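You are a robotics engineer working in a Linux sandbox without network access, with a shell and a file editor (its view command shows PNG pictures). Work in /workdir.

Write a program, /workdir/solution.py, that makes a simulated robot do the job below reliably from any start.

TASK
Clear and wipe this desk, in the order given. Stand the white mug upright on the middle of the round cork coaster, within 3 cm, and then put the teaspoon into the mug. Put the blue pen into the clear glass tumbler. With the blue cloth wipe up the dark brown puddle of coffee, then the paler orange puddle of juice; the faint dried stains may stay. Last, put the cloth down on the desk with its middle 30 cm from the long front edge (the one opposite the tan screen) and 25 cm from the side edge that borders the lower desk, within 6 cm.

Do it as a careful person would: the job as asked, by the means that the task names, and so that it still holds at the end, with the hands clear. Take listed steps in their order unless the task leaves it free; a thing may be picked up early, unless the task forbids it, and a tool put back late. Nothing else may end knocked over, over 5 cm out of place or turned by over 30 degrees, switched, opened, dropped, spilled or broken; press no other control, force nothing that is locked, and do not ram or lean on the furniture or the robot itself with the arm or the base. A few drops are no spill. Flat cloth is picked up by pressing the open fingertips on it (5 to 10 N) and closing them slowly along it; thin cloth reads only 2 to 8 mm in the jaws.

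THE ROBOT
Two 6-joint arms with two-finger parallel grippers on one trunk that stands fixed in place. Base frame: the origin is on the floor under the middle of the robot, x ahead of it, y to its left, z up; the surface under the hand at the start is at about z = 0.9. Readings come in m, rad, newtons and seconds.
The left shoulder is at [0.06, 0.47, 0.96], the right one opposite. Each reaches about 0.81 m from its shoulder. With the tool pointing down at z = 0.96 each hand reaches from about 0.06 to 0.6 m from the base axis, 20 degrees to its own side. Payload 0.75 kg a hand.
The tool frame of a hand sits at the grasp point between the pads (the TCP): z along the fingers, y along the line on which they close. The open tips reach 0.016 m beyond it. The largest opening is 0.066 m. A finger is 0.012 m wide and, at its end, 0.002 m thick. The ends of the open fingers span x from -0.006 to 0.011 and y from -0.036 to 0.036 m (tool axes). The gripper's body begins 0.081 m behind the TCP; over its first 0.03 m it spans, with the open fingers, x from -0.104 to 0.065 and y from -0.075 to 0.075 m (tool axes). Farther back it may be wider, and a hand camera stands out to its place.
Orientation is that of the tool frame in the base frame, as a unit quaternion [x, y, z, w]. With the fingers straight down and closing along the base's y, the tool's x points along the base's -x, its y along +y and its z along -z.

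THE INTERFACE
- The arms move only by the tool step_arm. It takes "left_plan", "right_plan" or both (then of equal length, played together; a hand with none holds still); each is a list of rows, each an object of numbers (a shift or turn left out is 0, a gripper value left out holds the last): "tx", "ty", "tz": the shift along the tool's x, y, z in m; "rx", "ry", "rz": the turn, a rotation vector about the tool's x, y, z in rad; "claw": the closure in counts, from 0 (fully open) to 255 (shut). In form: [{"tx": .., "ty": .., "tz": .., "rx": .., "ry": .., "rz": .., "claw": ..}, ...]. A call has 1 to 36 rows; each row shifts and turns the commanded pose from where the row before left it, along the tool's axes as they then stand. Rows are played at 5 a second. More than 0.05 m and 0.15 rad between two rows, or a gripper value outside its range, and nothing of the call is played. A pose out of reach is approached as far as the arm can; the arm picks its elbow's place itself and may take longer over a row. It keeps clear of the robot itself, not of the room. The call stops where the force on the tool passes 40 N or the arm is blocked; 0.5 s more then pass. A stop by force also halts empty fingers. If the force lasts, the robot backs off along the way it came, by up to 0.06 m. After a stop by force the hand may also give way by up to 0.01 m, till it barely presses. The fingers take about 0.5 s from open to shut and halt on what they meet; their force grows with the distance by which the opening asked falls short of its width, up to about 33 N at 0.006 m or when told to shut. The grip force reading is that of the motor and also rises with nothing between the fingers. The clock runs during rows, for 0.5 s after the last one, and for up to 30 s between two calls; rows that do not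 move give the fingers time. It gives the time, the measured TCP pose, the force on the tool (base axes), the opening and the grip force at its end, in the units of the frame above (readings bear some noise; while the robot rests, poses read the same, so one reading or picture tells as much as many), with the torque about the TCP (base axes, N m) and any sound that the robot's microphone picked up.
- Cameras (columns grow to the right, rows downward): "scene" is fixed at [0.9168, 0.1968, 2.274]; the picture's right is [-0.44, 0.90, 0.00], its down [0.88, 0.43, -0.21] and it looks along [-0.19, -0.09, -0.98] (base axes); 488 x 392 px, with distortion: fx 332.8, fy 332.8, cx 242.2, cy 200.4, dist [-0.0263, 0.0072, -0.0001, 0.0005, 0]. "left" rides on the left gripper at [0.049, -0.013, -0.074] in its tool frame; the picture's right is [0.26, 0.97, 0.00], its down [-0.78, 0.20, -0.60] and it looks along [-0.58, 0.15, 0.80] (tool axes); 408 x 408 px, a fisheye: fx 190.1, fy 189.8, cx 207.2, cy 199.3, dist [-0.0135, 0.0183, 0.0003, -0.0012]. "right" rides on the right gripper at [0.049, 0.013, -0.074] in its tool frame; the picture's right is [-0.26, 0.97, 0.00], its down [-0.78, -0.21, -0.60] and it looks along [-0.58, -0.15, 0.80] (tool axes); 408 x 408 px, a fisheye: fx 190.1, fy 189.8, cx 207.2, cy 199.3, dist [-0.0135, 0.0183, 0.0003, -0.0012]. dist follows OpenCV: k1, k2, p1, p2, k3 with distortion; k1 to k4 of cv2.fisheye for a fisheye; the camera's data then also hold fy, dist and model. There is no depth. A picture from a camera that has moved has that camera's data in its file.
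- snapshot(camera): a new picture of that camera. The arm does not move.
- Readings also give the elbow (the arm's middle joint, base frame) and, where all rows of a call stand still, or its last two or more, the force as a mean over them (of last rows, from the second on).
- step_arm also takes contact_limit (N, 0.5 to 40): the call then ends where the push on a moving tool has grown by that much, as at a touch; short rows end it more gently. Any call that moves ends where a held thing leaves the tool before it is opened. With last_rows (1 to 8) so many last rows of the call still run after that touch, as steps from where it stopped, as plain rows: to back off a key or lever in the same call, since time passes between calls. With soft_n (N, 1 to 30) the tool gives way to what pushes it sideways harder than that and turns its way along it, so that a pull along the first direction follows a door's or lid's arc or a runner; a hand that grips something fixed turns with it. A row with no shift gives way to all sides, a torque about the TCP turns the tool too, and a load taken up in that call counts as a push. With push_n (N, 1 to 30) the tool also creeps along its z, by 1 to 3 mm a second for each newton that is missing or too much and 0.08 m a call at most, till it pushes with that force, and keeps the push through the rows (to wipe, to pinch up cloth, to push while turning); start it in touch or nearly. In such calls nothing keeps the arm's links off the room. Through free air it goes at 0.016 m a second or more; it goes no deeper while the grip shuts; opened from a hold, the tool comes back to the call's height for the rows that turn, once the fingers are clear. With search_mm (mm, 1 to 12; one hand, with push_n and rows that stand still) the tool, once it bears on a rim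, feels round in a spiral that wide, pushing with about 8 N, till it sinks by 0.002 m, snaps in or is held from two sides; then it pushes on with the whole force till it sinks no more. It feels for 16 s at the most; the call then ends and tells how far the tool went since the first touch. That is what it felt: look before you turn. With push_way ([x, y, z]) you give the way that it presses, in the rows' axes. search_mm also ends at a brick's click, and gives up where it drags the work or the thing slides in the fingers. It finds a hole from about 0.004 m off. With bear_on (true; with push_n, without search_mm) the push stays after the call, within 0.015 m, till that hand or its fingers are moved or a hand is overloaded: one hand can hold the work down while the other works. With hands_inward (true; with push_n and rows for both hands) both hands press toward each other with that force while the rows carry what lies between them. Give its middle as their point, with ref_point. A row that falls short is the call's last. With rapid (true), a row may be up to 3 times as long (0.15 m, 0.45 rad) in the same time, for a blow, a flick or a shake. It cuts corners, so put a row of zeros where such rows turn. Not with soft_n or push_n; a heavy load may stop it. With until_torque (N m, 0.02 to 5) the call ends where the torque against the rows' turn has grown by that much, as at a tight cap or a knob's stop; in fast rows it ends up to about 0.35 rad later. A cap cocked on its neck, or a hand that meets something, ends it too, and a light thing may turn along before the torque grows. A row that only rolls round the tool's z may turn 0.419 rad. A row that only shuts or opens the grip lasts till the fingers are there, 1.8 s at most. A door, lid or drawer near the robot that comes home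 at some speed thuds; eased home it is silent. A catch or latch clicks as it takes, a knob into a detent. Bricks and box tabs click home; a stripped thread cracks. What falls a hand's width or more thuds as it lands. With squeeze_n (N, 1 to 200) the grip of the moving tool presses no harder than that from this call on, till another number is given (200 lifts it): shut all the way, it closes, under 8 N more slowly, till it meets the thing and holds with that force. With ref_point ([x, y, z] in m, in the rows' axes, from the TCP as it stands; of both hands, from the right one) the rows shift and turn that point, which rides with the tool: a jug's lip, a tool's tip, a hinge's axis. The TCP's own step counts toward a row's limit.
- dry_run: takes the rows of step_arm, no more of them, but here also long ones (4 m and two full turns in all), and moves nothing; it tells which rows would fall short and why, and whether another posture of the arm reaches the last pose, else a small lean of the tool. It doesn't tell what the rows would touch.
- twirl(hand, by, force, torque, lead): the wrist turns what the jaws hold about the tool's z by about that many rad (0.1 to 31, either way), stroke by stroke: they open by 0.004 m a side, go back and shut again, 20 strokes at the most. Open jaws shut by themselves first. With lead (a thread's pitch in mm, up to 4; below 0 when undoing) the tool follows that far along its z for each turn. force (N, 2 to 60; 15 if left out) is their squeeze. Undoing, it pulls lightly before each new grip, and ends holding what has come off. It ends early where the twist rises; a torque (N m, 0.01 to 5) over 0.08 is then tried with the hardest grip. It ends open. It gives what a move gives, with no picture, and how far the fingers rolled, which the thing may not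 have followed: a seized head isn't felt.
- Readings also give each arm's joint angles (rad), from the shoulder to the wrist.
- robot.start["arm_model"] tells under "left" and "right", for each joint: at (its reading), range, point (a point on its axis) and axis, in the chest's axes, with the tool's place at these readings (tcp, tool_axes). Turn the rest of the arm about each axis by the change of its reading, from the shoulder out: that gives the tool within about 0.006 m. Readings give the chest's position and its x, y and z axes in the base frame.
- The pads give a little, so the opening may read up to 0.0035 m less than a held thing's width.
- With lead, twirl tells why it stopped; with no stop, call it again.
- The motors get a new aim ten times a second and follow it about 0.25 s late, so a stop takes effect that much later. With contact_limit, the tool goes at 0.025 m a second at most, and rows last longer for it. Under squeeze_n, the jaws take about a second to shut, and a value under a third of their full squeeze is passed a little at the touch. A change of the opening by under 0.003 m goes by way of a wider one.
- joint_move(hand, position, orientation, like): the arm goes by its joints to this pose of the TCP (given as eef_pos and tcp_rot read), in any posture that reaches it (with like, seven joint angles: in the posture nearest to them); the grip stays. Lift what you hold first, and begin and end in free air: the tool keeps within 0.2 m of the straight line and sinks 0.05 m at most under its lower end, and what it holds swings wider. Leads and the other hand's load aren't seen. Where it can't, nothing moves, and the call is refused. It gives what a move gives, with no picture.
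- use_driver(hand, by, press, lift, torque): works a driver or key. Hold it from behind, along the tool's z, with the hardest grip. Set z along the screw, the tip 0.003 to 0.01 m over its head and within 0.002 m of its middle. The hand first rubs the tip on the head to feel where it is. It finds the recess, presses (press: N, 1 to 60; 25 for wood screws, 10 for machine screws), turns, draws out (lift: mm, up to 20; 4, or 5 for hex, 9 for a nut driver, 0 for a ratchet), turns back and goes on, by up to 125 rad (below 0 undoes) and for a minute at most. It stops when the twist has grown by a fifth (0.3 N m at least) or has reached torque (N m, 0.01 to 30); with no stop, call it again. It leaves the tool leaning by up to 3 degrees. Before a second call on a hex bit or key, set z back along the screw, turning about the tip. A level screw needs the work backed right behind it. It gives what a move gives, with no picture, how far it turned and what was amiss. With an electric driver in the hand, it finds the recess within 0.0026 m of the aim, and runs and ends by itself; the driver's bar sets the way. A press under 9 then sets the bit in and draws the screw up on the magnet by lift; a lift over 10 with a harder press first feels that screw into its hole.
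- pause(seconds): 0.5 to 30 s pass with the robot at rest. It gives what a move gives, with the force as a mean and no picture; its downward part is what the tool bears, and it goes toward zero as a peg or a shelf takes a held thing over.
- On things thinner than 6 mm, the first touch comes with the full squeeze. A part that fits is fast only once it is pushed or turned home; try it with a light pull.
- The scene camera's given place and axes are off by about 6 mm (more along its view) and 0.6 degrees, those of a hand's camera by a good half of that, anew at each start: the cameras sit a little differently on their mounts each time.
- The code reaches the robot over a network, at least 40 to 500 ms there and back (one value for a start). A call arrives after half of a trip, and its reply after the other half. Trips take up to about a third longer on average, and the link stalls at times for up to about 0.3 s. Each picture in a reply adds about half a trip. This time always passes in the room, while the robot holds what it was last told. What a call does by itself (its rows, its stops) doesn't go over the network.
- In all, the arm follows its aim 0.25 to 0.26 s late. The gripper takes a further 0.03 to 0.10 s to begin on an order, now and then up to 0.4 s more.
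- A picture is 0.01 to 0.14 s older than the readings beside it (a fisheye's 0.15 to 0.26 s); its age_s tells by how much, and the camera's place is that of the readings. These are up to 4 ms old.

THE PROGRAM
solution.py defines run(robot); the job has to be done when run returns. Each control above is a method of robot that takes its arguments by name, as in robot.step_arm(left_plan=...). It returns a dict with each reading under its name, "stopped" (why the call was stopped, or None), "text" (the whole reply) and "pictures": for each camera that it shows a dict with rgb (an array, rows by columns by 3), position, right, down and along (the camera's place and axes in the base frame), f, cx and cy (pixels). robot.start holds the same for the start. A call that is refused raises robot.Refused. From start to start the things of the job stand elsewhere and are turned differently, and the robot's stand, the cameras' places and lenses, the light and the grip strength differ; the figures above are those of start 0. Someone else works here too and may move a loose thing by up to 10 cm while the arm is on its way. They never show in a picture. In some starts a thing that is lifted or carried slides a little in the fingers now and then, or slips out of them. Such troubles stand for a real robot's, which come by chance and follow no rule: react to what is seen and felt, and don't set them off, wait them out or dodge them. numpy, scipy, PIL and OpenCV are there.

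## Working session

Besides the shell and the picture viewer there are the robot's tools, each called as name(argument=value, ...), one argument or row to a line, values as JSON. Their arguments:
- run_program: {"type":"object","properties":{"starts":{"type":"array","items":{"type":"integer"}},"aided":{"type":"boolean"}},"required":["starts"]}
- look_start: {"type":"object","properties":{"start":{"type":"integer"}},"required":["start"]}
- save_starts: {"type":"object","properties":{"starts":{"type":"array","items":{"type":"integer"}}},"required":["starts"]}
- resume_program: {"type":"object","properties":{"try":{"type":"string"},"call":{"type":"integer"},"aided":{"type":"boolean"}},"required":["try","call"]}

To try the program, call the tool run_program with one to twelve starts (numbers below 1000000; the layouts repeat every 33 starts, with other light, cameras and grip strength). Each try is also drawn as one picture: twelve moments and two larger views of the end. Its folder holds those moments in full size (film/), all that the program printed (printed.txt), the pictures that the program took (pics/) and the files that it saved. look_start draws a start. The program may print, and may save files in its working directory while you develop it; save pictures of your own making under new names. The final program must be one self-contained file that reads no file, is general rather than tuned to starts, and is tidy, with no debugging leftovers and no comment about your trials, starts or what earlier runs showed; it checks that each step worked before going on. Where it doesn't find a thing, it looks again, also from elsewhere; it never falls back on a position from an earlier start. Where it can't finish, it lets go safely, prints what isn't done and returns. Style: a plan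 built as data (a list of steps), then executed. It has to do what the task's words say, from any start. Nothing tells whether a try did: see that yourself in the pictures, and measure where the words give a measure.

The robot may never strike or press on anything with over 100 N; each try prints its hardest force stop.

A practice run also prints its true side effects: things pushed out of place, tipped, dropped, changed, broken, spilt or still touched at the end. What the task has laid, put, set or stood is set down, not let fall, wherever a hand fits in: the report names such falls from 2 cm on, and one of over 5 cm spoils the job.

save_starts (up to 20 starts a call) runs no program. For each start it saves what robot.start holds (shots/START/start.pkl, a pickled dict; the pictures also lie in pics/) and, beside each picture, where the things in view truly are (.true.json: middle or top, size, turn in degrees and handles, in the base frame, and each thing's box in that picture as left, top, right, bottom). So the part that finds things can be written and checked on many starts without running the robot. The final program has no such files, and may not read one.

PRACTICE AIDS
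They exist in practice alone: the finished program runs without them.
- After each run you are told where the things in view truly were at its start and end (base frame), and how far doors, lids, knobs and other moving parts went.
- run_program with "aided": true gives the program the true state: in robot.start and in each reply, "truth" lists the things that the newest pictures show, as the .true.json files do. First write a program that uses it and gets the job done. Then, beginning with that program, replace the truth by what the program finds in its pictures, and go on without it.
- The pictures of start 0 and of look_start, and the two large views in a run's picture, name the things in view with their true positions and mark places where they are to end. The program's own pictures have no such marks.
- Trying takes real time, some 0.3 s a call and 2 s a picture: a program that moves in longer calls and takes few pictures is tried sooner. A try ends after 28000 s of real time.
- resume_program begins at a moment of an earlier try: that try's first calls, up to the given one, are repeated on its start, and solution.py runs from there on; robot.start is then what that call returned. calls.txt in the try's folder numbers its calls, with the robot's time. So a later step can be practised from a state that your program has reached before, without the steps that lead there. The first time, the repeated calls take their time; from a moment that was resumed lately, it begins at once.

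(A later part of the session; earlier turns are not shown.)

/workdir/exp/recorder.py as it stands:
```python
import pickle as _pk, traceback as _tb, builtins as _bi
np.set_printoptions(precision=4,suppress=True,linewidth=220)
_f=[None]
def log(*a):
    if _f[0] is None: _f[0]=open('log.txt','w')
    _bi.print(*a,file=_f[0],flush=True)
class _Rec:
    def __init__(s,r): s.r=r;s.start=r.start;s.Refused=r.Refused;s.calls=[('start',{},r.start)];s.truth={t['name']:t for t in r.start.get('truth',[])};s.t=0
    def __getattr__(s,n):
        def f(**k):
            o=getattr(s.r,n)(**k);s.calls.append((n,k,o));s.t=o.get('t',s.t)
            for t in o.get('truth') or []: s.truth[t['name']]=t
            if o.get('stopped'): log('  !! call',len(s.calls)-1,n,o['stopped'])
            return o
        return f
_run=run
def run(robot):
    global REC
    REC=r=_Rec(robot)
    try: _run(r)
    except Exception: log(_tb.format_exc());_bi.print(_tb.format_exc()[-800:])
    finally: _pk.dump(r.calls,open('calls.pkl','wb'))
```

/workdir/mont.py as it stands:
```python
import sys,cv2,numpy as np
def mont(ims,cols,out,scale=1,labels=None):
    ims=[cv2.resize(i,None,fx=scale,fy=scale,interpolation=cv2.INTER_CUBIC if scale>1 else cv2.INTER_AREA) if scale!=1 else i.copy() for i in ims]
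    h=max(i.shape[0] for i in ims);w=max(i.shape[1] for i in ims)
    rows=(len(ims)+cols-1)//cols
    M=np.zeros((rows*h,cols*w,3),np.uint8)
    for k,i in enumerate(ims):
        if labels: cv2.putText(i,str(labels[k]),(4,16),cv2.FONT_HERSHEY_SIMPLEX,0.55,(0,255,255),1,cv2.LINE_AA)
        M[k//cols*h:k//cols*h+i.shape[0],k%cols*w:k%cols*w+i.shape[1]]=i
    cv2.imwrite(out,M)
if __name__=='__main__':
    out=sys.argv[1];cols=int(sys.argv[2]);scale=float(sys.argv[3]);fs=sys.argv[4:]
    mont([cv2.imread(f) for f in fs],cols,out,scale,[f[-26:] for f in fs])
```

```bash
cd /workdir; sed -n '/^MUG/,$p' runs/012_start1/log.txt | cut -c1-150 | head -18; echo ======; sed -n '/^MUG/,$p' runs/012_start27/log.txt | grep -v TRUE | sed 's/dq \[[^]]*\] \[[^]]*\]//' | cut -c1-150;  python mont.py v/a.png 5 0.85 $(ls runs/012_start27/pics/*right.png | sort | tail -10)
```

```text
MUG 0.3045546210573927
  # 19 t 45.8 w 62 right p [ 0.329  -0.0587  1.0523] err [-1.   0.2 -0.1] dq [ 2. -4.  8. -2. -9.  0.] [1 1 1 0 0 1] F [0.5 0.1 6.3] gap 0.04
     TRUE mug {'centre': [0.32, -0.103, 0.947], 'size': [0.116, 0.078, 0.095], 'yaw': -43.0, 'tilt': 0, 'foot_top_z': [0.9, 0.995]}
  # 21 t 49.0 w 67 right p [ 0.337  -0.0459  0.9884] err [-1.1  1.5  2.5] dq [  4.   2. -12.  -0.  14.  -1.] [0 1 1 0 0 1] F [0.7 2.  7.8] gap 0.04
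  # 22 t 51.5 w 71 right grip (0, 4) p [ 0.3377 -0.0465  0.986 ] gap 0.0
     TRUE mug {'centre': [0.315, -0.109, 0.947], 'size': [0.116, 0.078, 0.095], 'yaw': -43.0, 'tilt': 0, 'foot_top_z': [0.9, 0.995]}
  # 23 t 53.6 w 73 right p [ 0.3381 -0.0477  1.0165] err [ 0.  -0.3 -4.4] dq [ 2.  8.  0. -6.  4.  5.] [0 0 0 0 1 0] F [ 1.2  2.4 -8.1] gap 0.0
     TRUE mug {'centre': [0.315, -0.109, 0.947], 'size': [0.116, 0.078, 0.095], 'yaw': -43.0, 'tilt': 0, 'foot_top_z': [0.9, 0.995]}
  # 24 t 57.4 w 77 right p [ 0.5081 -0.0912  1.0205] err [-0.3  1.4 -1.4] dq [ 2.  4. -2. -0. -1. -7.] [0 1 0 1 1 0] F [-17.5 -13.1  -5.8] gap 0.0
     TRUE mug {'centre': [0.315, -0.109, 0.947], 'size': [0.116, 0.078, 0.095], 'yaw': -43.0, 'tilt': 0, 'foot_top_z': [0.9, 0.995]}
     TRUE coaster {'centre': [0.53, -0.126, 0.903], 'size': [0.1, 0.1, 0.006], 'yaw': 25.0, 'tilt': 0, 'foot_top_z': [0.9, 0.906]}
  # 26 t 60.6 w 82 right p [ 0.5084 -0.0925  0.99  ] err [-0.1  0.2 -1.9] dq [ 0.  3.  0. -0. -0. -6.] [0 1 1 1 0 0] F [2.8 2.6 6.6] gap 0.0
  # 27 t 61.7 w 84 right p [ 0.5081 -0.0927  0.9864] err [-0.3 -0.1 -1.5] dq [ 0.  1.  1. -0.  0. -6.] [0 1 1 1 0 0] F [1.9 2.9 6.2] gap 0.0
  # 28 t 62.8 w 85 right p [ 0.5079 -0.0925  0.9836] err [-0.6  0.2 -0.3] dq [ 0. -0.  1.  2.  1. -6.] [0 1 1 1 0 0] F [1.9 2.7 6.1] gap 0.0
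  # 29 t 63.9 w 87 right p [ 0.508  -0.0924  0.98  ] err [-0.5  0.2  0.1] dq [ 0. -0. -0.  2.  2. -8.] [0 1 1 1 0 0] F [2.2 2.1 7.1] gap 0.0
  # 30 t 65.0 w 89 right p [ 0.5093 -0.0929  0.976 ] err [ 0.8 -0.2  0.1] dq [-2.  2. -3.  2.  2. -8.] [0 1 1 1 0 0] F [2.4 2.2 6.9] gap 0.0
  # 31 t 66.2 w 90 right p [ 0.5088 -0.0933  0.9713] err [ 0.3 -0.6 -0.6] dq [-2.  0.  1.  2. -0. -8.] [0 1 1 1 0 0] F [0.6 2.1 6.2] gap 0.0
touch False
======
MUG 0.8440265689827238
  # 19 t 40.3 w 54 right p [ 0.371  -0.0769  1.0438] err [-0.3  1.  -0.8]  F [1.4 2.3 7.1] gap 0.0401
  # 21 t 42.7 w 58 right p [ 0.3902 -0.0641  0.9904] err [-1.1  2.3  5.1]  F [-1.7  0.5  8.4] gap 0.0401
  # 22 t 44.7 w 61 right grip (0, 4) p [ 0.3922 -0.0658  0.9885] gap 0.0107
  # 23 t 46.7 w 63 right p [ 0.3906 -0.0659  1.0107] err [-0.7  0.5 -9.6]  F [  1.3  -2.1 -13.3] gap 0.0079
  # 24 t 50.3 w 69 right p [ 0.5757 -0.0123  1.0096] err [ -0.7   0.  -11.7]  F [-24.1 -20.   -9.1] gap 0.0078
  # 26 t 52.8 w 74 right p [ 0.5759 -0.01    1.0006] err [-0.5  2.4  9.3]  F [10.6 11.3 13.9] gap 0.0078
  # 27 t 53.6 w 75 right p [ 0.5763 -0.01    1.0012] err [-0.2  2.3 13.8]  F [12.9 13.7 16.4] gap 0.0078
touch True
  # 28 t 55.6 w 79 right grip (0.04, 4) p [ 0.5746 -0.0112  0.994 ] gap 0.0394
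  # 29 t 57.9 w 83 right p [ 0.5611 -0.0275  1.0544] err [0.9 1.1 3.8]  F [-2.5 -1.  -9.1] gap 0.0399
[ 0.3767 -0.3205] 0.594674094942907 0.017687500000000002 [ 0.3159 -0.179 ] [ 0.1883 -0.2358]
  # 31 t 61.1 w 90 right p [ 0.377  -0.3187  0.9903] err [0.3 1.7 4.3]  F [10.3  5.6  1.5] gap 0.0657
  # 32 t 63.1 w 95 right p [ 0.3755 -0.3207  0.9431] err [-1.2 -0.2  2.1]  F [2.3 0.7 7.8] gap 0.0657
  # 33 t 64.2 w 101 right p [ 0.3772 -0.3205  0.9316] err [ 0.5 -0.   0.6]  F [2.8 1.9 8. ] gap 0.0665
  # 34 t 65.0 w 108 right p [ 0.3773 -0.3204  0.9289] err [0.5 0.  1.9]  F [ 2.5  2.3 11.1] gap 0.0666
  # 35 t 65.8 w 117 right p [ 0.3782 -0.32    0.9277] err [1.5 0.5 4.7]  F [ 2.5  1.2 15.7] gap 0.0666
True
  # 36 t 69.7 w 152 right grip (0, 10) p [ 0.3786 -0.3206  0.9274] gap 0.0178
  # 38 t 72.3 w 181 right p [ 0.3794 -0.321   0.9875] err [ 0.8 -0.4  0.1]  F [ -0.4  -0.5 -10.2] gap 0.015
  # 39 t 78.5 w 246 right p [ 0.3401 -0.2016  0.9845] err [-1.   1.7 -2.9]  F [-10.1 -11.2  -6. ] gap 0.0138
  # 40 t 80.5 w 272 right p [ 0.3423 -0.2022  0.9434] err [1.2 1.  0.9]  F [3.2 2.3 6.9] gap 0.0138
  # 41 t 81.6 w 285 right p [ 0.3424 -0.2034  0.9366] err [ 1.3 -0.2  4.2]  F [ 1.5  2.6 11.1] gap 0.0138
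  # 42 t 82.4 w 294 right p [ 0.3418 -0.204   0.9338] err [ 0.7 -0.7  5.3]  F [ 1.5  3.2 12.7] gap 0.0138
  # 43 t 83.2 w 304 right p [ 0.3419 -0.2028  0.9311] err [0.8 0.4 6.6]  F [ 1.1  2.9 15.8] gap 0.0138
  # 44 t 84.0 w 312 right p [ 0.3421 -0.2027  0.9297] err [1.  0.6 9.3]  F [ 1.1  3.3 19.7] gap 0.0138
True
  # 45 t 86.4 w 344 right p [ 0.2977 -0.1616  0.9284] err [ 9.1 -4.5  8. ]  F [ 0.7 -9.9 12.2] gap 0.0138
  # 47 t 88.7 w 377 right p [ 0.2876 -0.1569  0.9977] err [-1.   0.2  0.3]  F [-0.4 -2.1 -9.2] gap 0.0139
  # 48 t 91.2 w 404 right p [ 0.4349 -0.2849  1.0308] err [0.  0.8 0.8]  F [-15.6  -6.9  -8.8] gap 0.0139
  # 51 t 93.8 w 433 right p [ 0.3515 -0.1932  0.9866] err [-0.5 -0.2 -0.8]  F [3.8 3.3 5.9] gap 0.0139
  # 52 t 95.8 w 459 right p [ 0.3518 -0.1923  0.9433] err [-0.2  0.6  0.9]  F [1.9 2.8 6.5] gap 0.0138
  # 53 t 96.8 w 474 right p [ 0.3533 -0.1919  0.9352] err [1.3 1.  2.7]  F [2.9 2.8 9.8] gap 0.0138
  # 54 t 97.7 w 487 right p [ 0.3534 -0.1914  0.9332] err [1.4 1.6 4.8]  F [ 3.1  4.7 12.9] gap 0.0138
  # 55 t 98.5 w 499 right p [ 0.3536 -0.1907  0.931 ] err [1.6 2.3 6.6]  F [ 1.9  3.7 15.9] gap 0.0138
  # 56 t 99.4 w 510 right p [ 0.3537 -0.1906  0.9299] err [1.7 2.4 9.5]  F [ 0.2  2.8 19.4] gap 0.0138
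True
  # 57 t 102.0 w 544 right p [ 0.3091 -0.1486  0.9286] err [11.7 -3.6  8.2]  F [10.6  1.2 17.9] gap 0.0138
  # 59 t 104.3 w 577 right p [ 0.2987 -0.1456  0.9949] err [ 1.2 -0.6 -2.6]  F [ 0.4 -1.9 -9.7] gap 0.0139
  # 60 t 106.7 w 605 right p [ 0.4326 -0.2868  1.0312] err [-2.4 -1.1  1.2]  F [-15.6  -7.9  -8.2] gap 0.0139
  # 63 t 109.3 w 635 right p [ 0.3305 -0.2139  0.9865] err [ 0.3 -0.3 -0.9]  F [12.6 11.9  3.2] gap 0.0139
  # 64 t 111.3 w 655 right p [ 0.3303 -0.2128  0.94  ] err [ 0.1  0.8 -2.5]  F [2.9 1.9 7.2] gap 0.0139
  # 65 t 112.4 w 668 right p [ 0.3298 -0.2133  0.9347] err [-0.4  0.3  2.2]  F [ 1.4  2.5 10.5] gap 0.0138
  # 66 t 113.2 w 679 right p [ 0.3293 -0.2127  0.9313] err [-0.9  0.9  2.8]  F [ 1.6  1.7 14. ] gap 0.0138
  # 67 t 114.0 w 689 right p [ 0.3299 -0.2121  0.9304] err [-0.3  1.5  6. ]  F [-0.7  0.3 18.4] gap 0.0138
True
  # 68 t 116.5 w 715 right p [ 0.29   -0.1727  0.9294] err [10.2 -3.5  5. ]  F [ 9.3 -1.7 16.2] gap 0.0139
  # 70 t 118.7 w 742 right p [ 0.2806 -0.1682  1.    ] err [0.9 1.  2.5]  F [ 0.   0.2 -9.9] gap 0.0139
  # 71 t 121.2 w 771 right p [ 0.4348 -0.2852  1.0308] err [-0.1  0.5  0.8]  F [-16.7  -7.4  -9.4] gap 0.0139
  # 74 t 124.7 w 824 right p [ 0.217  -0.2554  0.9862] err [-0.8 -0.8 -1.2]  F [8.5 9.9 3.6] gap 0.0139
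  # 75 t 126.7 w 856 right p [ 0.2185 -0.2545  0.9422] err [ 0.7  0.1 -0.2]  F [-0.2  2.7  7.7] gap 0.0139
  # 76 t 127.7 w 873 right p [ 0.2189 -0.254   0.9346] err [1.1 0.6 2.2]  F [ 0.3  1.6 11. ] gap 0.0138
  # 77 t 128.5 w 883 right p [ 0.2187 -0.2531  0.9309] err [0.9 1.5 2.5]  F [ 1.1  1.8 14. ] gap 0.0138
  # 78 t 129.4 w 896 right p [ 0.2191 -0.2526  0.9298] err [1.2 2.  5.4]  F [ 1.3  0.8 18.7] gap 0.0138
True
  # 79 t 132.2 w 938 right p [ 0.1646 -0.2215  0.9291] err [ 8.  -0.4  4.6]  F [ 4.6 -7.9 12.9] gap 0.0138
  # 81 t 134.4 w 972 right p [ 0.1567 -0.2202  0.9992] err [0.1 0.8 1.7]  F [-0.2 -2.2 -8.6] gap 0.0139
  # 82 t 137.4 w 1010 right p [ 0.4356 -0.2835  1.0283] err [ 0.7  2.3 -1.7]  F [-15.3  -7.3  -7.8] gap 0.0139
  # 85 t 139.7 w 1038 right p [ 0.4907 -0.2709  1.0019] err [-0.8  0.8 -0.6]  F [-19.8  -8.2  -7.4] gap 0.0139
  # 86 t 142.1 w 1070 right p [ 0.4921 -0.2721  0.9385] err [ 0.6 -0.3  6.1]  F [4.3 3.1 8.1] gap 0.0138
  # 87 t 144.9 w 1097 right grip (0.066, 6) p [ 0.4921 -0.2725  0.9343] gap 0.066
  # 88 t 147.6 w 1105 right p [ 0.4929 -0.2721  1.0202] err [ 1.4 -0.4 -2.2]  F [-2.2 -1.5 -9.6] gap 0.066
  # 90 t 151.4 w 1112 right p [ 0.22   -0.4012  1.2254] err [-2.2  0.3  0.3]  F [ 7.4  2.6 11.1] gap 0.066
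```

View /workdir/v/a.png

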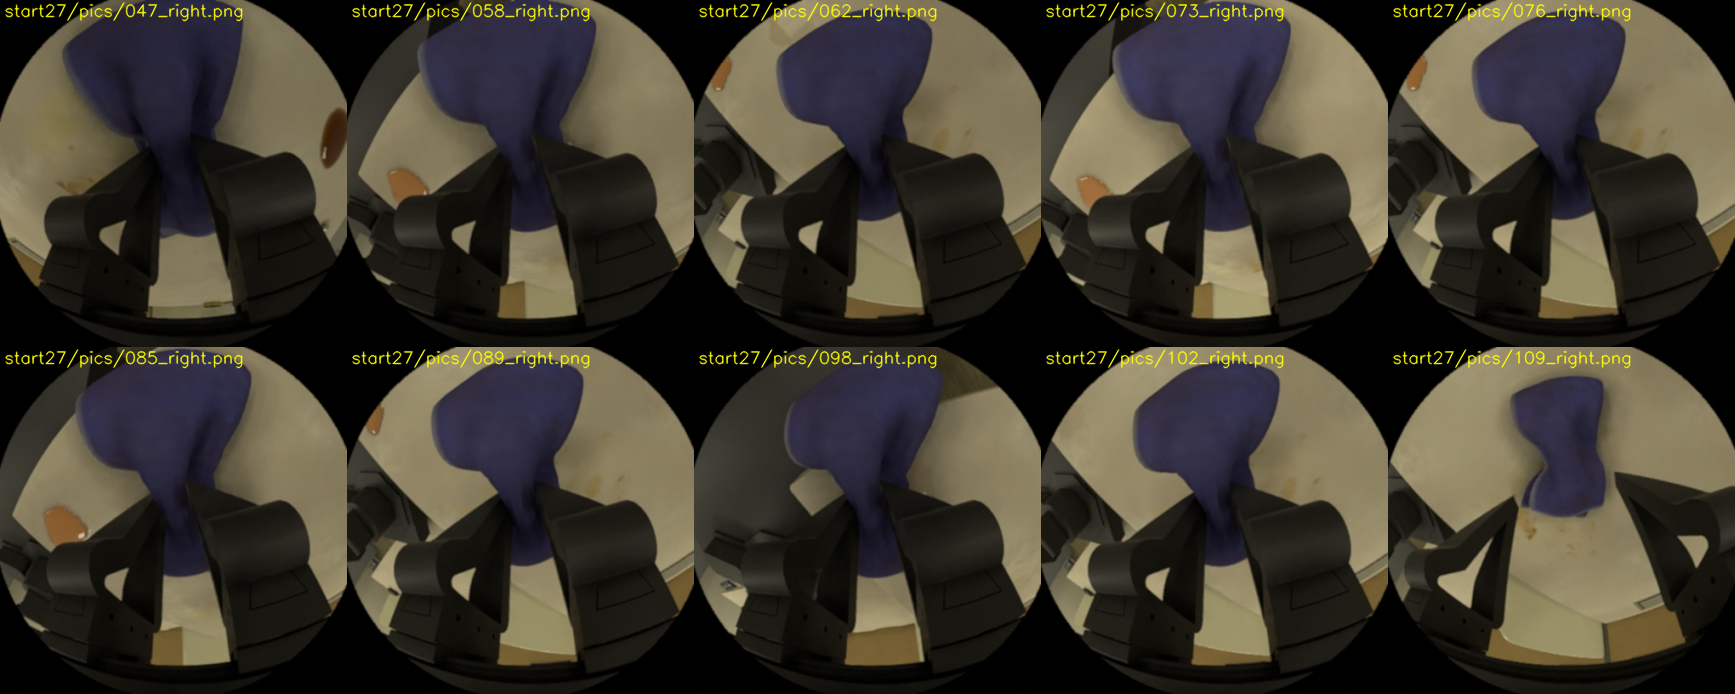

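```bash
cd /workdir && ls && wc -l src/*.py exp/*.py && cat mk.py && cat src/a_geom.py src/b_kin.py src/c_cam.py
```

```text
dev.py
exp
mk.py
mont.py
pics
runs
shots
solution.py
src
start0
tab.py
v
  110 src/a_geom.py
   45 src/b_kin.py
  199 src/c_cam.py
   82 src/d_desk.py
  287 src/e_find.py
  144 src/f_arm.py
  156 src/g_calib.py
   79 src/h_room.py
  187 src/i_grips.py
   97 src/j_cell.py
   27 exp/base0.py
   34 exp/cam0.py
   43 exp/common.py
   14 exp/divider.py
   30 exp/e1.py
   34 exp/e2.py
    9 exp/e3.py
   37 exp/e4.py
   38 exp/e5.py
   19 exp/evalscene.py
   30 exp/feas.py
   20 exp/kin0.py
   22 exp/recorder.py
   51 exp/reg0.py
   20 exp/t.py
    1 exp/x009.py
 1815 total
"""python mk.py [exp/file.py] : concatenates src (+ dev recorder + experiment) into solution.py"""
import sys,glob
src=''.join(open(f).read() for f in sorted(glob.glob('/workdir/src/*.py')))
if len(sys.argv)>1:
    src+=''.join('\n'+open(f).read() for f in sys.argv[1:])+'\n'+open('/workdir/exp/recorder.py').read()
open('/workdir/solution.py','w').write(src.rstrip()+'\n')
compile(src,'s','exec')
"""Clear and wipe the desk: mug onto the coaster, spoon into the mug, pen into the tumbler,
wipe up the coffee and then the juice, and lay the cloth down at its place."""
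from dataclasses import dataclass, field, replace
from functools import cache, partial
from itertools import product

import cv2
import numpy as np
from scipy.spatial.transform import Rotation

# ---------------------------------------------------------------------------------------------
# Sizes (m)
# ---------------------------------------------------------------------------------------------
DESK_Z = 0.9
MUG_RADIUS, MUG_HEIGHT, MUG_WALL = 0.039, 0.095, 0.004
GLASS_RADIUS, GLASS_HEIGHT = 0.039, 0.092
COASTER_RADIUS, COASTER_HEIGHT = 0.05, 0.006
STICK_LENGTH = 0.141
CLOTH_FROM_FRONT, CLOTH_FROM_SIDE = 0.30, 0.25

TIP = 0.016
FULL_GAP = 0.066
UP = np.array([0.0, 0.0, 1.0])


# ---------------------------------------------------------------------------------------------
# Geometry
# ---------------------------------------------------------------------------------------------
def rotation(vector):
    return Rotation.from_rotvec(vector).as_matrix()


def turn_of(matrix):
    return Rotation.from_matrix(matrix).as_rotvec()


def about_x(angle):
    c, s = np.cos(angle), np.sin(angle)
    return np.array([[1, 0, 0], [0, c, -s], [0, s, c]])


def about_y(angle):
    c, s = np.cos(angle), np.sin(angle)
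    return np.array([[c, 0, s], [0, 1, 0], [-s, 0, c]])


def about_z(angle):
    c, s = np.cos(angle), np.sin(angle)
    return np.array([[c, -s, 0], [s, c, 0], [0, 0, 1]])


def norm(vector):
    return float(np.linalg.norm(vector))


def unit(vector):
    return np.asarray(vector, float) / max(norm(vector), 1e-9)


def heading(angle):
    return np.array([np.cos(angle), np.sin(angle)])


def bearing(vector):
    return float(np.arctan2(vector[1], vector[0]))


def leftward(vector):
    return np.array([-vector[1], vector[0]])


def wrap(angle):
    return (angle + np.pi) % (2 * np.pi) - np.pi


def at_height(xy, z):
    """Points of the plane (last axis: x, y) as points in space."""
    xy = np.asarray(xy, float)[..., :2]
    return np.concatenate([xy, np.full(xy.shape[:-1] + (1,), float(z))], -1)


def circle(count):
    return heading(np.arange(count) * 2 * np.pi / count).T


def to_segment(points, a, b):
    """Distance of points from the segment from a to b."""
    along = np.clip((points - a) @ (b - a) / max(norm(b - a) ** 2, 1e-12), 0, 1)
    return np.linalg.norm(points - a - np.asarray(along)[..., None] * (b - a), axis=-1)


@dataclass
class Pose:
    p: np.ndarray
    R: np.ndarray

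    def __matmul__(self, other):
        return Pose(self.p + self.R @ other.p, self.R @ other.R)

    def inverse(self):
        return Pose(-self.R.T @ self.p, self.R.T)

    def apply(self, points):
        return np.asarray(points, float) @ self.R.T + self.p

    def moved(self, shift, turn=(0, 0, 0)):
        """Shifted, and turned about its own origin, both along the base's axes."""
        return Pose(self.p + shift, rotation(turn) @ self.R)


# ---------------------------------------------------------------------------------------------
# The arms' kinematics (six joints, spherical wrist)
# ---------------------------------------------------------------------------------------------
UPPER_ARM, UPPER_ARM_KINK, FOREARM, HAND = 0.30585, 0.19595, 0.3, 0.2
SHOULDER = {"left": np.array([0.06, 0.47, 0.96]), "right": np.array([0.06, -0.47, 0.96])}
MIRROR = {"left": -1, "right": 1}
JOINT_MIN = np.array([-3.0, -1.75, 0.31, -3.0, 0.08, -3.0])
JOINT_MAX = np.array([3.0, 1.2, 2.9, 3.0, 2.17, 3.0])


def chain(side, q):
    """Elbow, wrist and tool pose at these joint angles."""
    base = about_z(MIRROR[side] * q[0])
    elbow = SHOULDER[side] + (base @ about_y(q[1] + UPPER_ARM_KINK))[:, 2] * UPPER_ARM
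    fore = base @ about_y(q[1] + q[2])
    wrist = elbow + fore[:, 2] * FOREARM
    R = fore @ about_z(MIRROR[side] * q[3]) @ about_y(q[4]) @ about_z(MIRROR[side] * q[5])
    return elbow, wrist, Pose(wrist + R[:, 2] * HAND, R)


def forward(side, q):
    return chain(side, q)[2]


def joints_for(side, pose):
    """Joint angles for a tool pose, elbow up and wrist bent downward; None when too far."""
    wrist = pose.p - pose.R[:, 2] * HAND - SHOULDER[side]
    cosine = (wrist @ wrist - UPPER_ARM ** 2 - FOREARM ** 2) / (2 * UPPER_ARM * FOREARM)
    if abs(cosine) >= 1:
        return None
    bend, swing = np.arccos(cosine), bearing(wrist)
    lean = np.arctan2(np.hypot(wrist[0], wrist[1]), wrist[2])
    lean -= np.arctan2(FOREARM * np.sin(bend), UPPER_ARM + FOREARM * cosine)
    M = (about_z(swing) @ about_y(lean + bend)).T @ pose.R
    sign = MIRROR[side]
    return np.array([sign * swing, lean - UPPER_ARM_KINK, bend + UPPER_ARM_KINK,
                     sign * np.arctan2(M[1, 2], M[0, 2]), np.arccos(np.clip(M[2, 2], -1, 1)),
                     sign * np.arctan2(M[2, 1], -M[2, 0])])


def tool_axes(azimuth, tilt=0.0, roll=0.0):
    """Fingers down, then leant toward the azimuth; without roll the camera is underneath."""
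    return about_z(azimuth) @ about_y(np.pi - tilt) @ about_z(roll)


# ---------------------------------------------------------------------------------------------
# Pictures
# ---------------------------------------------------------------------------------------------
def blur(image, sigma):
    return cv2.GaussianBlur(image.astype(np.float32), (0, 0), sigma)


def blur_within(image, weight, sigma, floor=1e-3):
    """Blur that takes in only the weighted pixels."""
    weight = weight.astype(np.float32)
    if image.ndim == 3:
        return blur(image * weight[..., None], sigma) / (blur(weight, sigma)[..., None] + floor)
    return blur(image * weight, sigma) / (blur(weight, sigma) + floor)


def disc(radius):
    size = 2 * max(int(round(radius)), 1) + 1
    return cv2.getStructuringElement(cv2.MORPH_ELLIPSE, (size, size))


def morph(mask, operation, radius):
    return cv2.morphologyEx(mask.astype(np.uint8), operation, disc(radius)) > 0


def sample(image, uv):
    """Bilinear samples of an image at pixels (last axis: column, row); 0 outside."""
    flat = np.asarray(uv, np.float32).reshape(-1, 2)
    padded = np.resize(flat, (-(-len(flat) // 512), 512, 2))
    values = cv2.remap(image.astype(np.float32, copy=False), padded, None, cv2.INTER_LINEAR)
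    return values.reshape((-1,) + image.shape[2:])[:len(flat)].reshape(
        np.shape(uv)[:-1] + image.shape[2:])


class Grid:
    """A square-celled map of a level plane: columns run along x, rows along y."""

    def __init__(self, low, high, cell):
        self.low, self.cell = np.asarray(low, float), cell
        xs, ys = (np.arange(a, b, cell) for a, b in zip(low, high))
        self.xy = np.stack(np.meshgrid(xs, ys), -1)

    @classmethod
    def around(cls, centre, reach, cell):
        return cls(np.asarray(centre)[:2] - reach, np.asarray(centre)[:2] + reach, cell)

    def index(self, xy):
        return (np.asarray(xy) - self.low) / self.cell

    def distance(self, xy):
        return np.linalg.norm(self.xy - xy, axis=-1)

    def peak(self, score):
        at = np.unravel_index(np.argmax(score), score.shape)
        return self.xy[at].copy(), float(score[at])


class View:
    """One picture with its lens and pose. `tone` holds lightness, warmth and greenness as
    logarithms relative to the bare desk; `seen` is false where the robot hides the room."""

    def __init__(self, picture):
        self.rgb = np.asarray(picture["rgb"])
        u, _, vt = np.linalg.svd(np.array([picture[k] for k in ("right", "down", "along")]).T)
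        self.pose = Pose(np.array(picture["position"], float), u @ vt)
        self.focal = np.array([picture["f"], picture.get("fy", picture["f"])])
        self.centre = np.array([picture["cx"], picture["cy"]])
        self.dist = np.array(list(picture.get("dist", [])) + [0.0] * 5)
        self.fisheye = picture.get("model") == "fisheye"
        rows, columns = self.rgb.shape[:2]
        self.pixels = np.stack(np.meshgrid(np.arange(columns), np.arange(rows)), -1).astype(float)
        self.seen = np.ones((rows, columns), bool)
        if self.fisheye:
            lit = morph(self.rgb.max(-1) > 12, cv2.MORPH_OPEN, 2)
            radius = np.linalg.norm(self.pixels - self.centre, axis=-1)
            self.seen = radius < radius[lit].max() - 6
        r, g, b = np.moveaxis(np.log(self.rgb.astype(np.float32) + 10), -1, 0)
        self.colour = np.dstack([0.3 * r + 0.55 * g + 0.15 * b, r - b, g - (r + b) / 2])
        self.tone = self.rays = None

    def lens(self, points):
        x, y, z = np.moveaxis(points, -1, 0)
        k = self.dist
        if self.fisheye:
            r = np.hypot(x, y) + 1e-12
            angle = np.arctan2(r, z)
            a2 = np.minimum(angle ** 2, 2.0)
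            gain = angle * (1 + a2 * (k[0] + a2 * (k[1] + a2 * (k[2] + a2 * k[3])))) / r
            return np.stack([x * gain, y * gain], -1) * self.focal + self.centre
        z = np.maximum(z, 1e-3)
        x, y = x / z, y / z
        r2 = np.minimum(x * x + y * y, 2.0)
        gain = 1 + r2 * (k[0] + r2 * (k[1] + r2 * k[4]))
        return np.stack([x * gain + 2 * k[2] * x * y + k[3] * (r2 + 2 * x * x),
                         y * gain + 2 * k[3] * x * y + k[2] * (r2 + 2 * y * y)],
                        -1) * self.focal + self.centre

    def project(self, points):
        return self.lens((np.asarray(points, float) - self.pose.p) @ self.pose.R)

    def own_rays(self, uv):
        """Unit rays through pixels, in the camera's own axes."""
        wanted = (np.asarray(uv, float) - self.centre) / self.focal
        flat = wanted.copy()
        for _ in range(5):
            r = np.linalg.norm(flat, axis=-1, keepdims=True) + 1e-12
            angle = r if self.fisheye else np.arctan(r)
            rays = np.concatenate([flat / r * np.sin(angle), np.cos(angle)], -1)
            flat = flat + wanted - (self.lens(rays) - self.centre) / self.focal
        return rays

    def on_plane(self, uv=None, z=DESK_Z):
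        """Where pixels (all of them, if none are given) look at a level plane."""
        if uv is None and self.rays is None:
            self.rays = self.own_rays(self.pixels)
        rays = (self.rays if uv is None else self.own_rays(uv)) @ self.pose.R.T
        reach = (z - self.pose.p[2]) / np.minimum(rays[..., 2:], -1e-3)
        return self.pose.p[:2] + rays[..., :2] * reach

    def at(self, points, image=None):
        """An image's values (the tone, if none is given) at points, and which of them show."""
        uv = self.project(points)
        return sample(self.tone if image is None else image, uv), sample(self.seen, uv) > 0.99

    def top(self, grid, z=DESK_Z, image=None):
        return self.at(at_height(grid.xy, z), image)

    def grain(self, point):
        """About how many metres a pixel spans there."""
        return norm(point - self.pose.p) / self.focal[0]

    def hide(self, points, margin=0):
        """Mark the outline of these points as hidden."""
        mask = np.zeros(self.seen.shape, np.uint8)
        cv2.fillConvexPoly(mask, cv2.convexHull(self.project(points).round().astype(np.int32)), 1)
        self.seen &= ~(morph(mask, cv2.MORPH_DILATE, margin) if margin else mask > 0)

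    def balance(self, desk=None):
        """Work out the tone, taking the bare desk's smoothly varying colour as zero."""
        small = cv2.blur(self.colour, (3, 3))[::4, ::4]
        xy = self.on_plane(self.pixels[::4, ::4])
        usable = self.seen[::4, ::4] & (np.linalg.norm(xy - (0.45, 0), axis=-1) < 1.1)
        if desk is not None and (usable & (desk.inset(xy) > 0.02)).sum() > 100:
            usable &= desk.inset(xy) > 0.02
        light = usable & (small[..., 0] > np.percentile(small[usable, 0], 85) - 0.3)
        bare = np.zeros_like(small) + np.median(small[light], axis=0)
        for sigma, slack in ((30, 0.3), (12, 0.2), (6, 0.12), (4, 0.09)):
            off = small - bare
            plain = usable & (np.abs(off[..., 0]) < slack) & \
                (np.hypot(off[..., 1], off[..., 2]) < 0.03 + 0.15 * slack)
            bare += blur_within(off, plain, sigma, 0.03)
        self.tone = self.colour - sample(np.pad(bare, ((0, 1), (0, 1), (0, 0)), "edge"),
                                         self.pixels / 4)
        return self


# The hand's shape in tool axes. A finger's y counts outward from its inner face.
FINGER_TIP = np.array([[x, y, z] for xs, depth, z in (((-0.0015, 0.009), 0.002, TIP),
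                                                      ((-0.01, 0.0225), 0.023, -0.045))
                       for x in xs for y in (0, depth)])
FINGER_ROOT = np.array([[x, y, z] for x in (-0.012, 0.025) for y in (0, 0.03)
                        for z in (-0.041, -0.075)])
HAND_BODY = np.array([[x, y, z] for x in (-0.104, 0.065) for y in (-0.075, 0.075)
                      for z in (-0.081, -0.13)])
BALL = np.array([unit((x, y, z)) for x in (-1, 0, 1) for y in (-1, 0, 1) for z in (-1, 0, 1)
                 if (x, y, z) != (0, 0, 0)])


def finger_parts(gap):
    return [(part + (0, gap / 2, 0)) * (1, sign, 1)
            for part in (FINGER_TIP, FINGER_ROOT) for sign in (1, -1)]


def with_edges(corners):
    """Corners with points along the lines between them, for lenses that bend lines."""
    shares = np.linspace(0, 1, 5)[:, None, None, None]
    return (corners[:, None] + shares * (corners - corners[:, None])).reshape(-1, 3)


def hide_arm(view, side, q, gap):
    """Mask an arm that the picture shows from outside."""
    elbow, wrist, tool = chain(side, q)
    shoulder = SHOULDER[side]
    links = ((shoulder - 0.06 * UP, shoulder, 0.075), (shoulder, elbow, 0.065),
             (elbow, wrist, 0.055), (wrist, tool.apply((0, 0, -0.11)), 0.05))
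    for a, b, radius in links:
        view.hide(np.vstack([a + radius * BALL, b + radius * BALL]), 3)
    view.hide(tool.apply(HAND_BODY), 3)
    view.hide(tool.apply(np.vstack(finger_parts(gap))), 4)


def hide_own_hand(view, tool, gap, margin):
    """Mask the fingers and the rail in the picture of that hand's camera."""
    for part in finger_parts(gap):
        view.hide(tool.apply(with_edges(part)), margin)
    rays = view.own_rays(view.pixels[::4, ::4]) @ view.pose.R.T @ tool.R
    ahead = (rays[..., 2] > -0.2 * rays[..., 0]).astype(np.float32)
    view.seen &= sample(ahead, np.minimum(view.pixels / 4, np.array(ahead.shape[::-1]) - 1)) > 0.5
```

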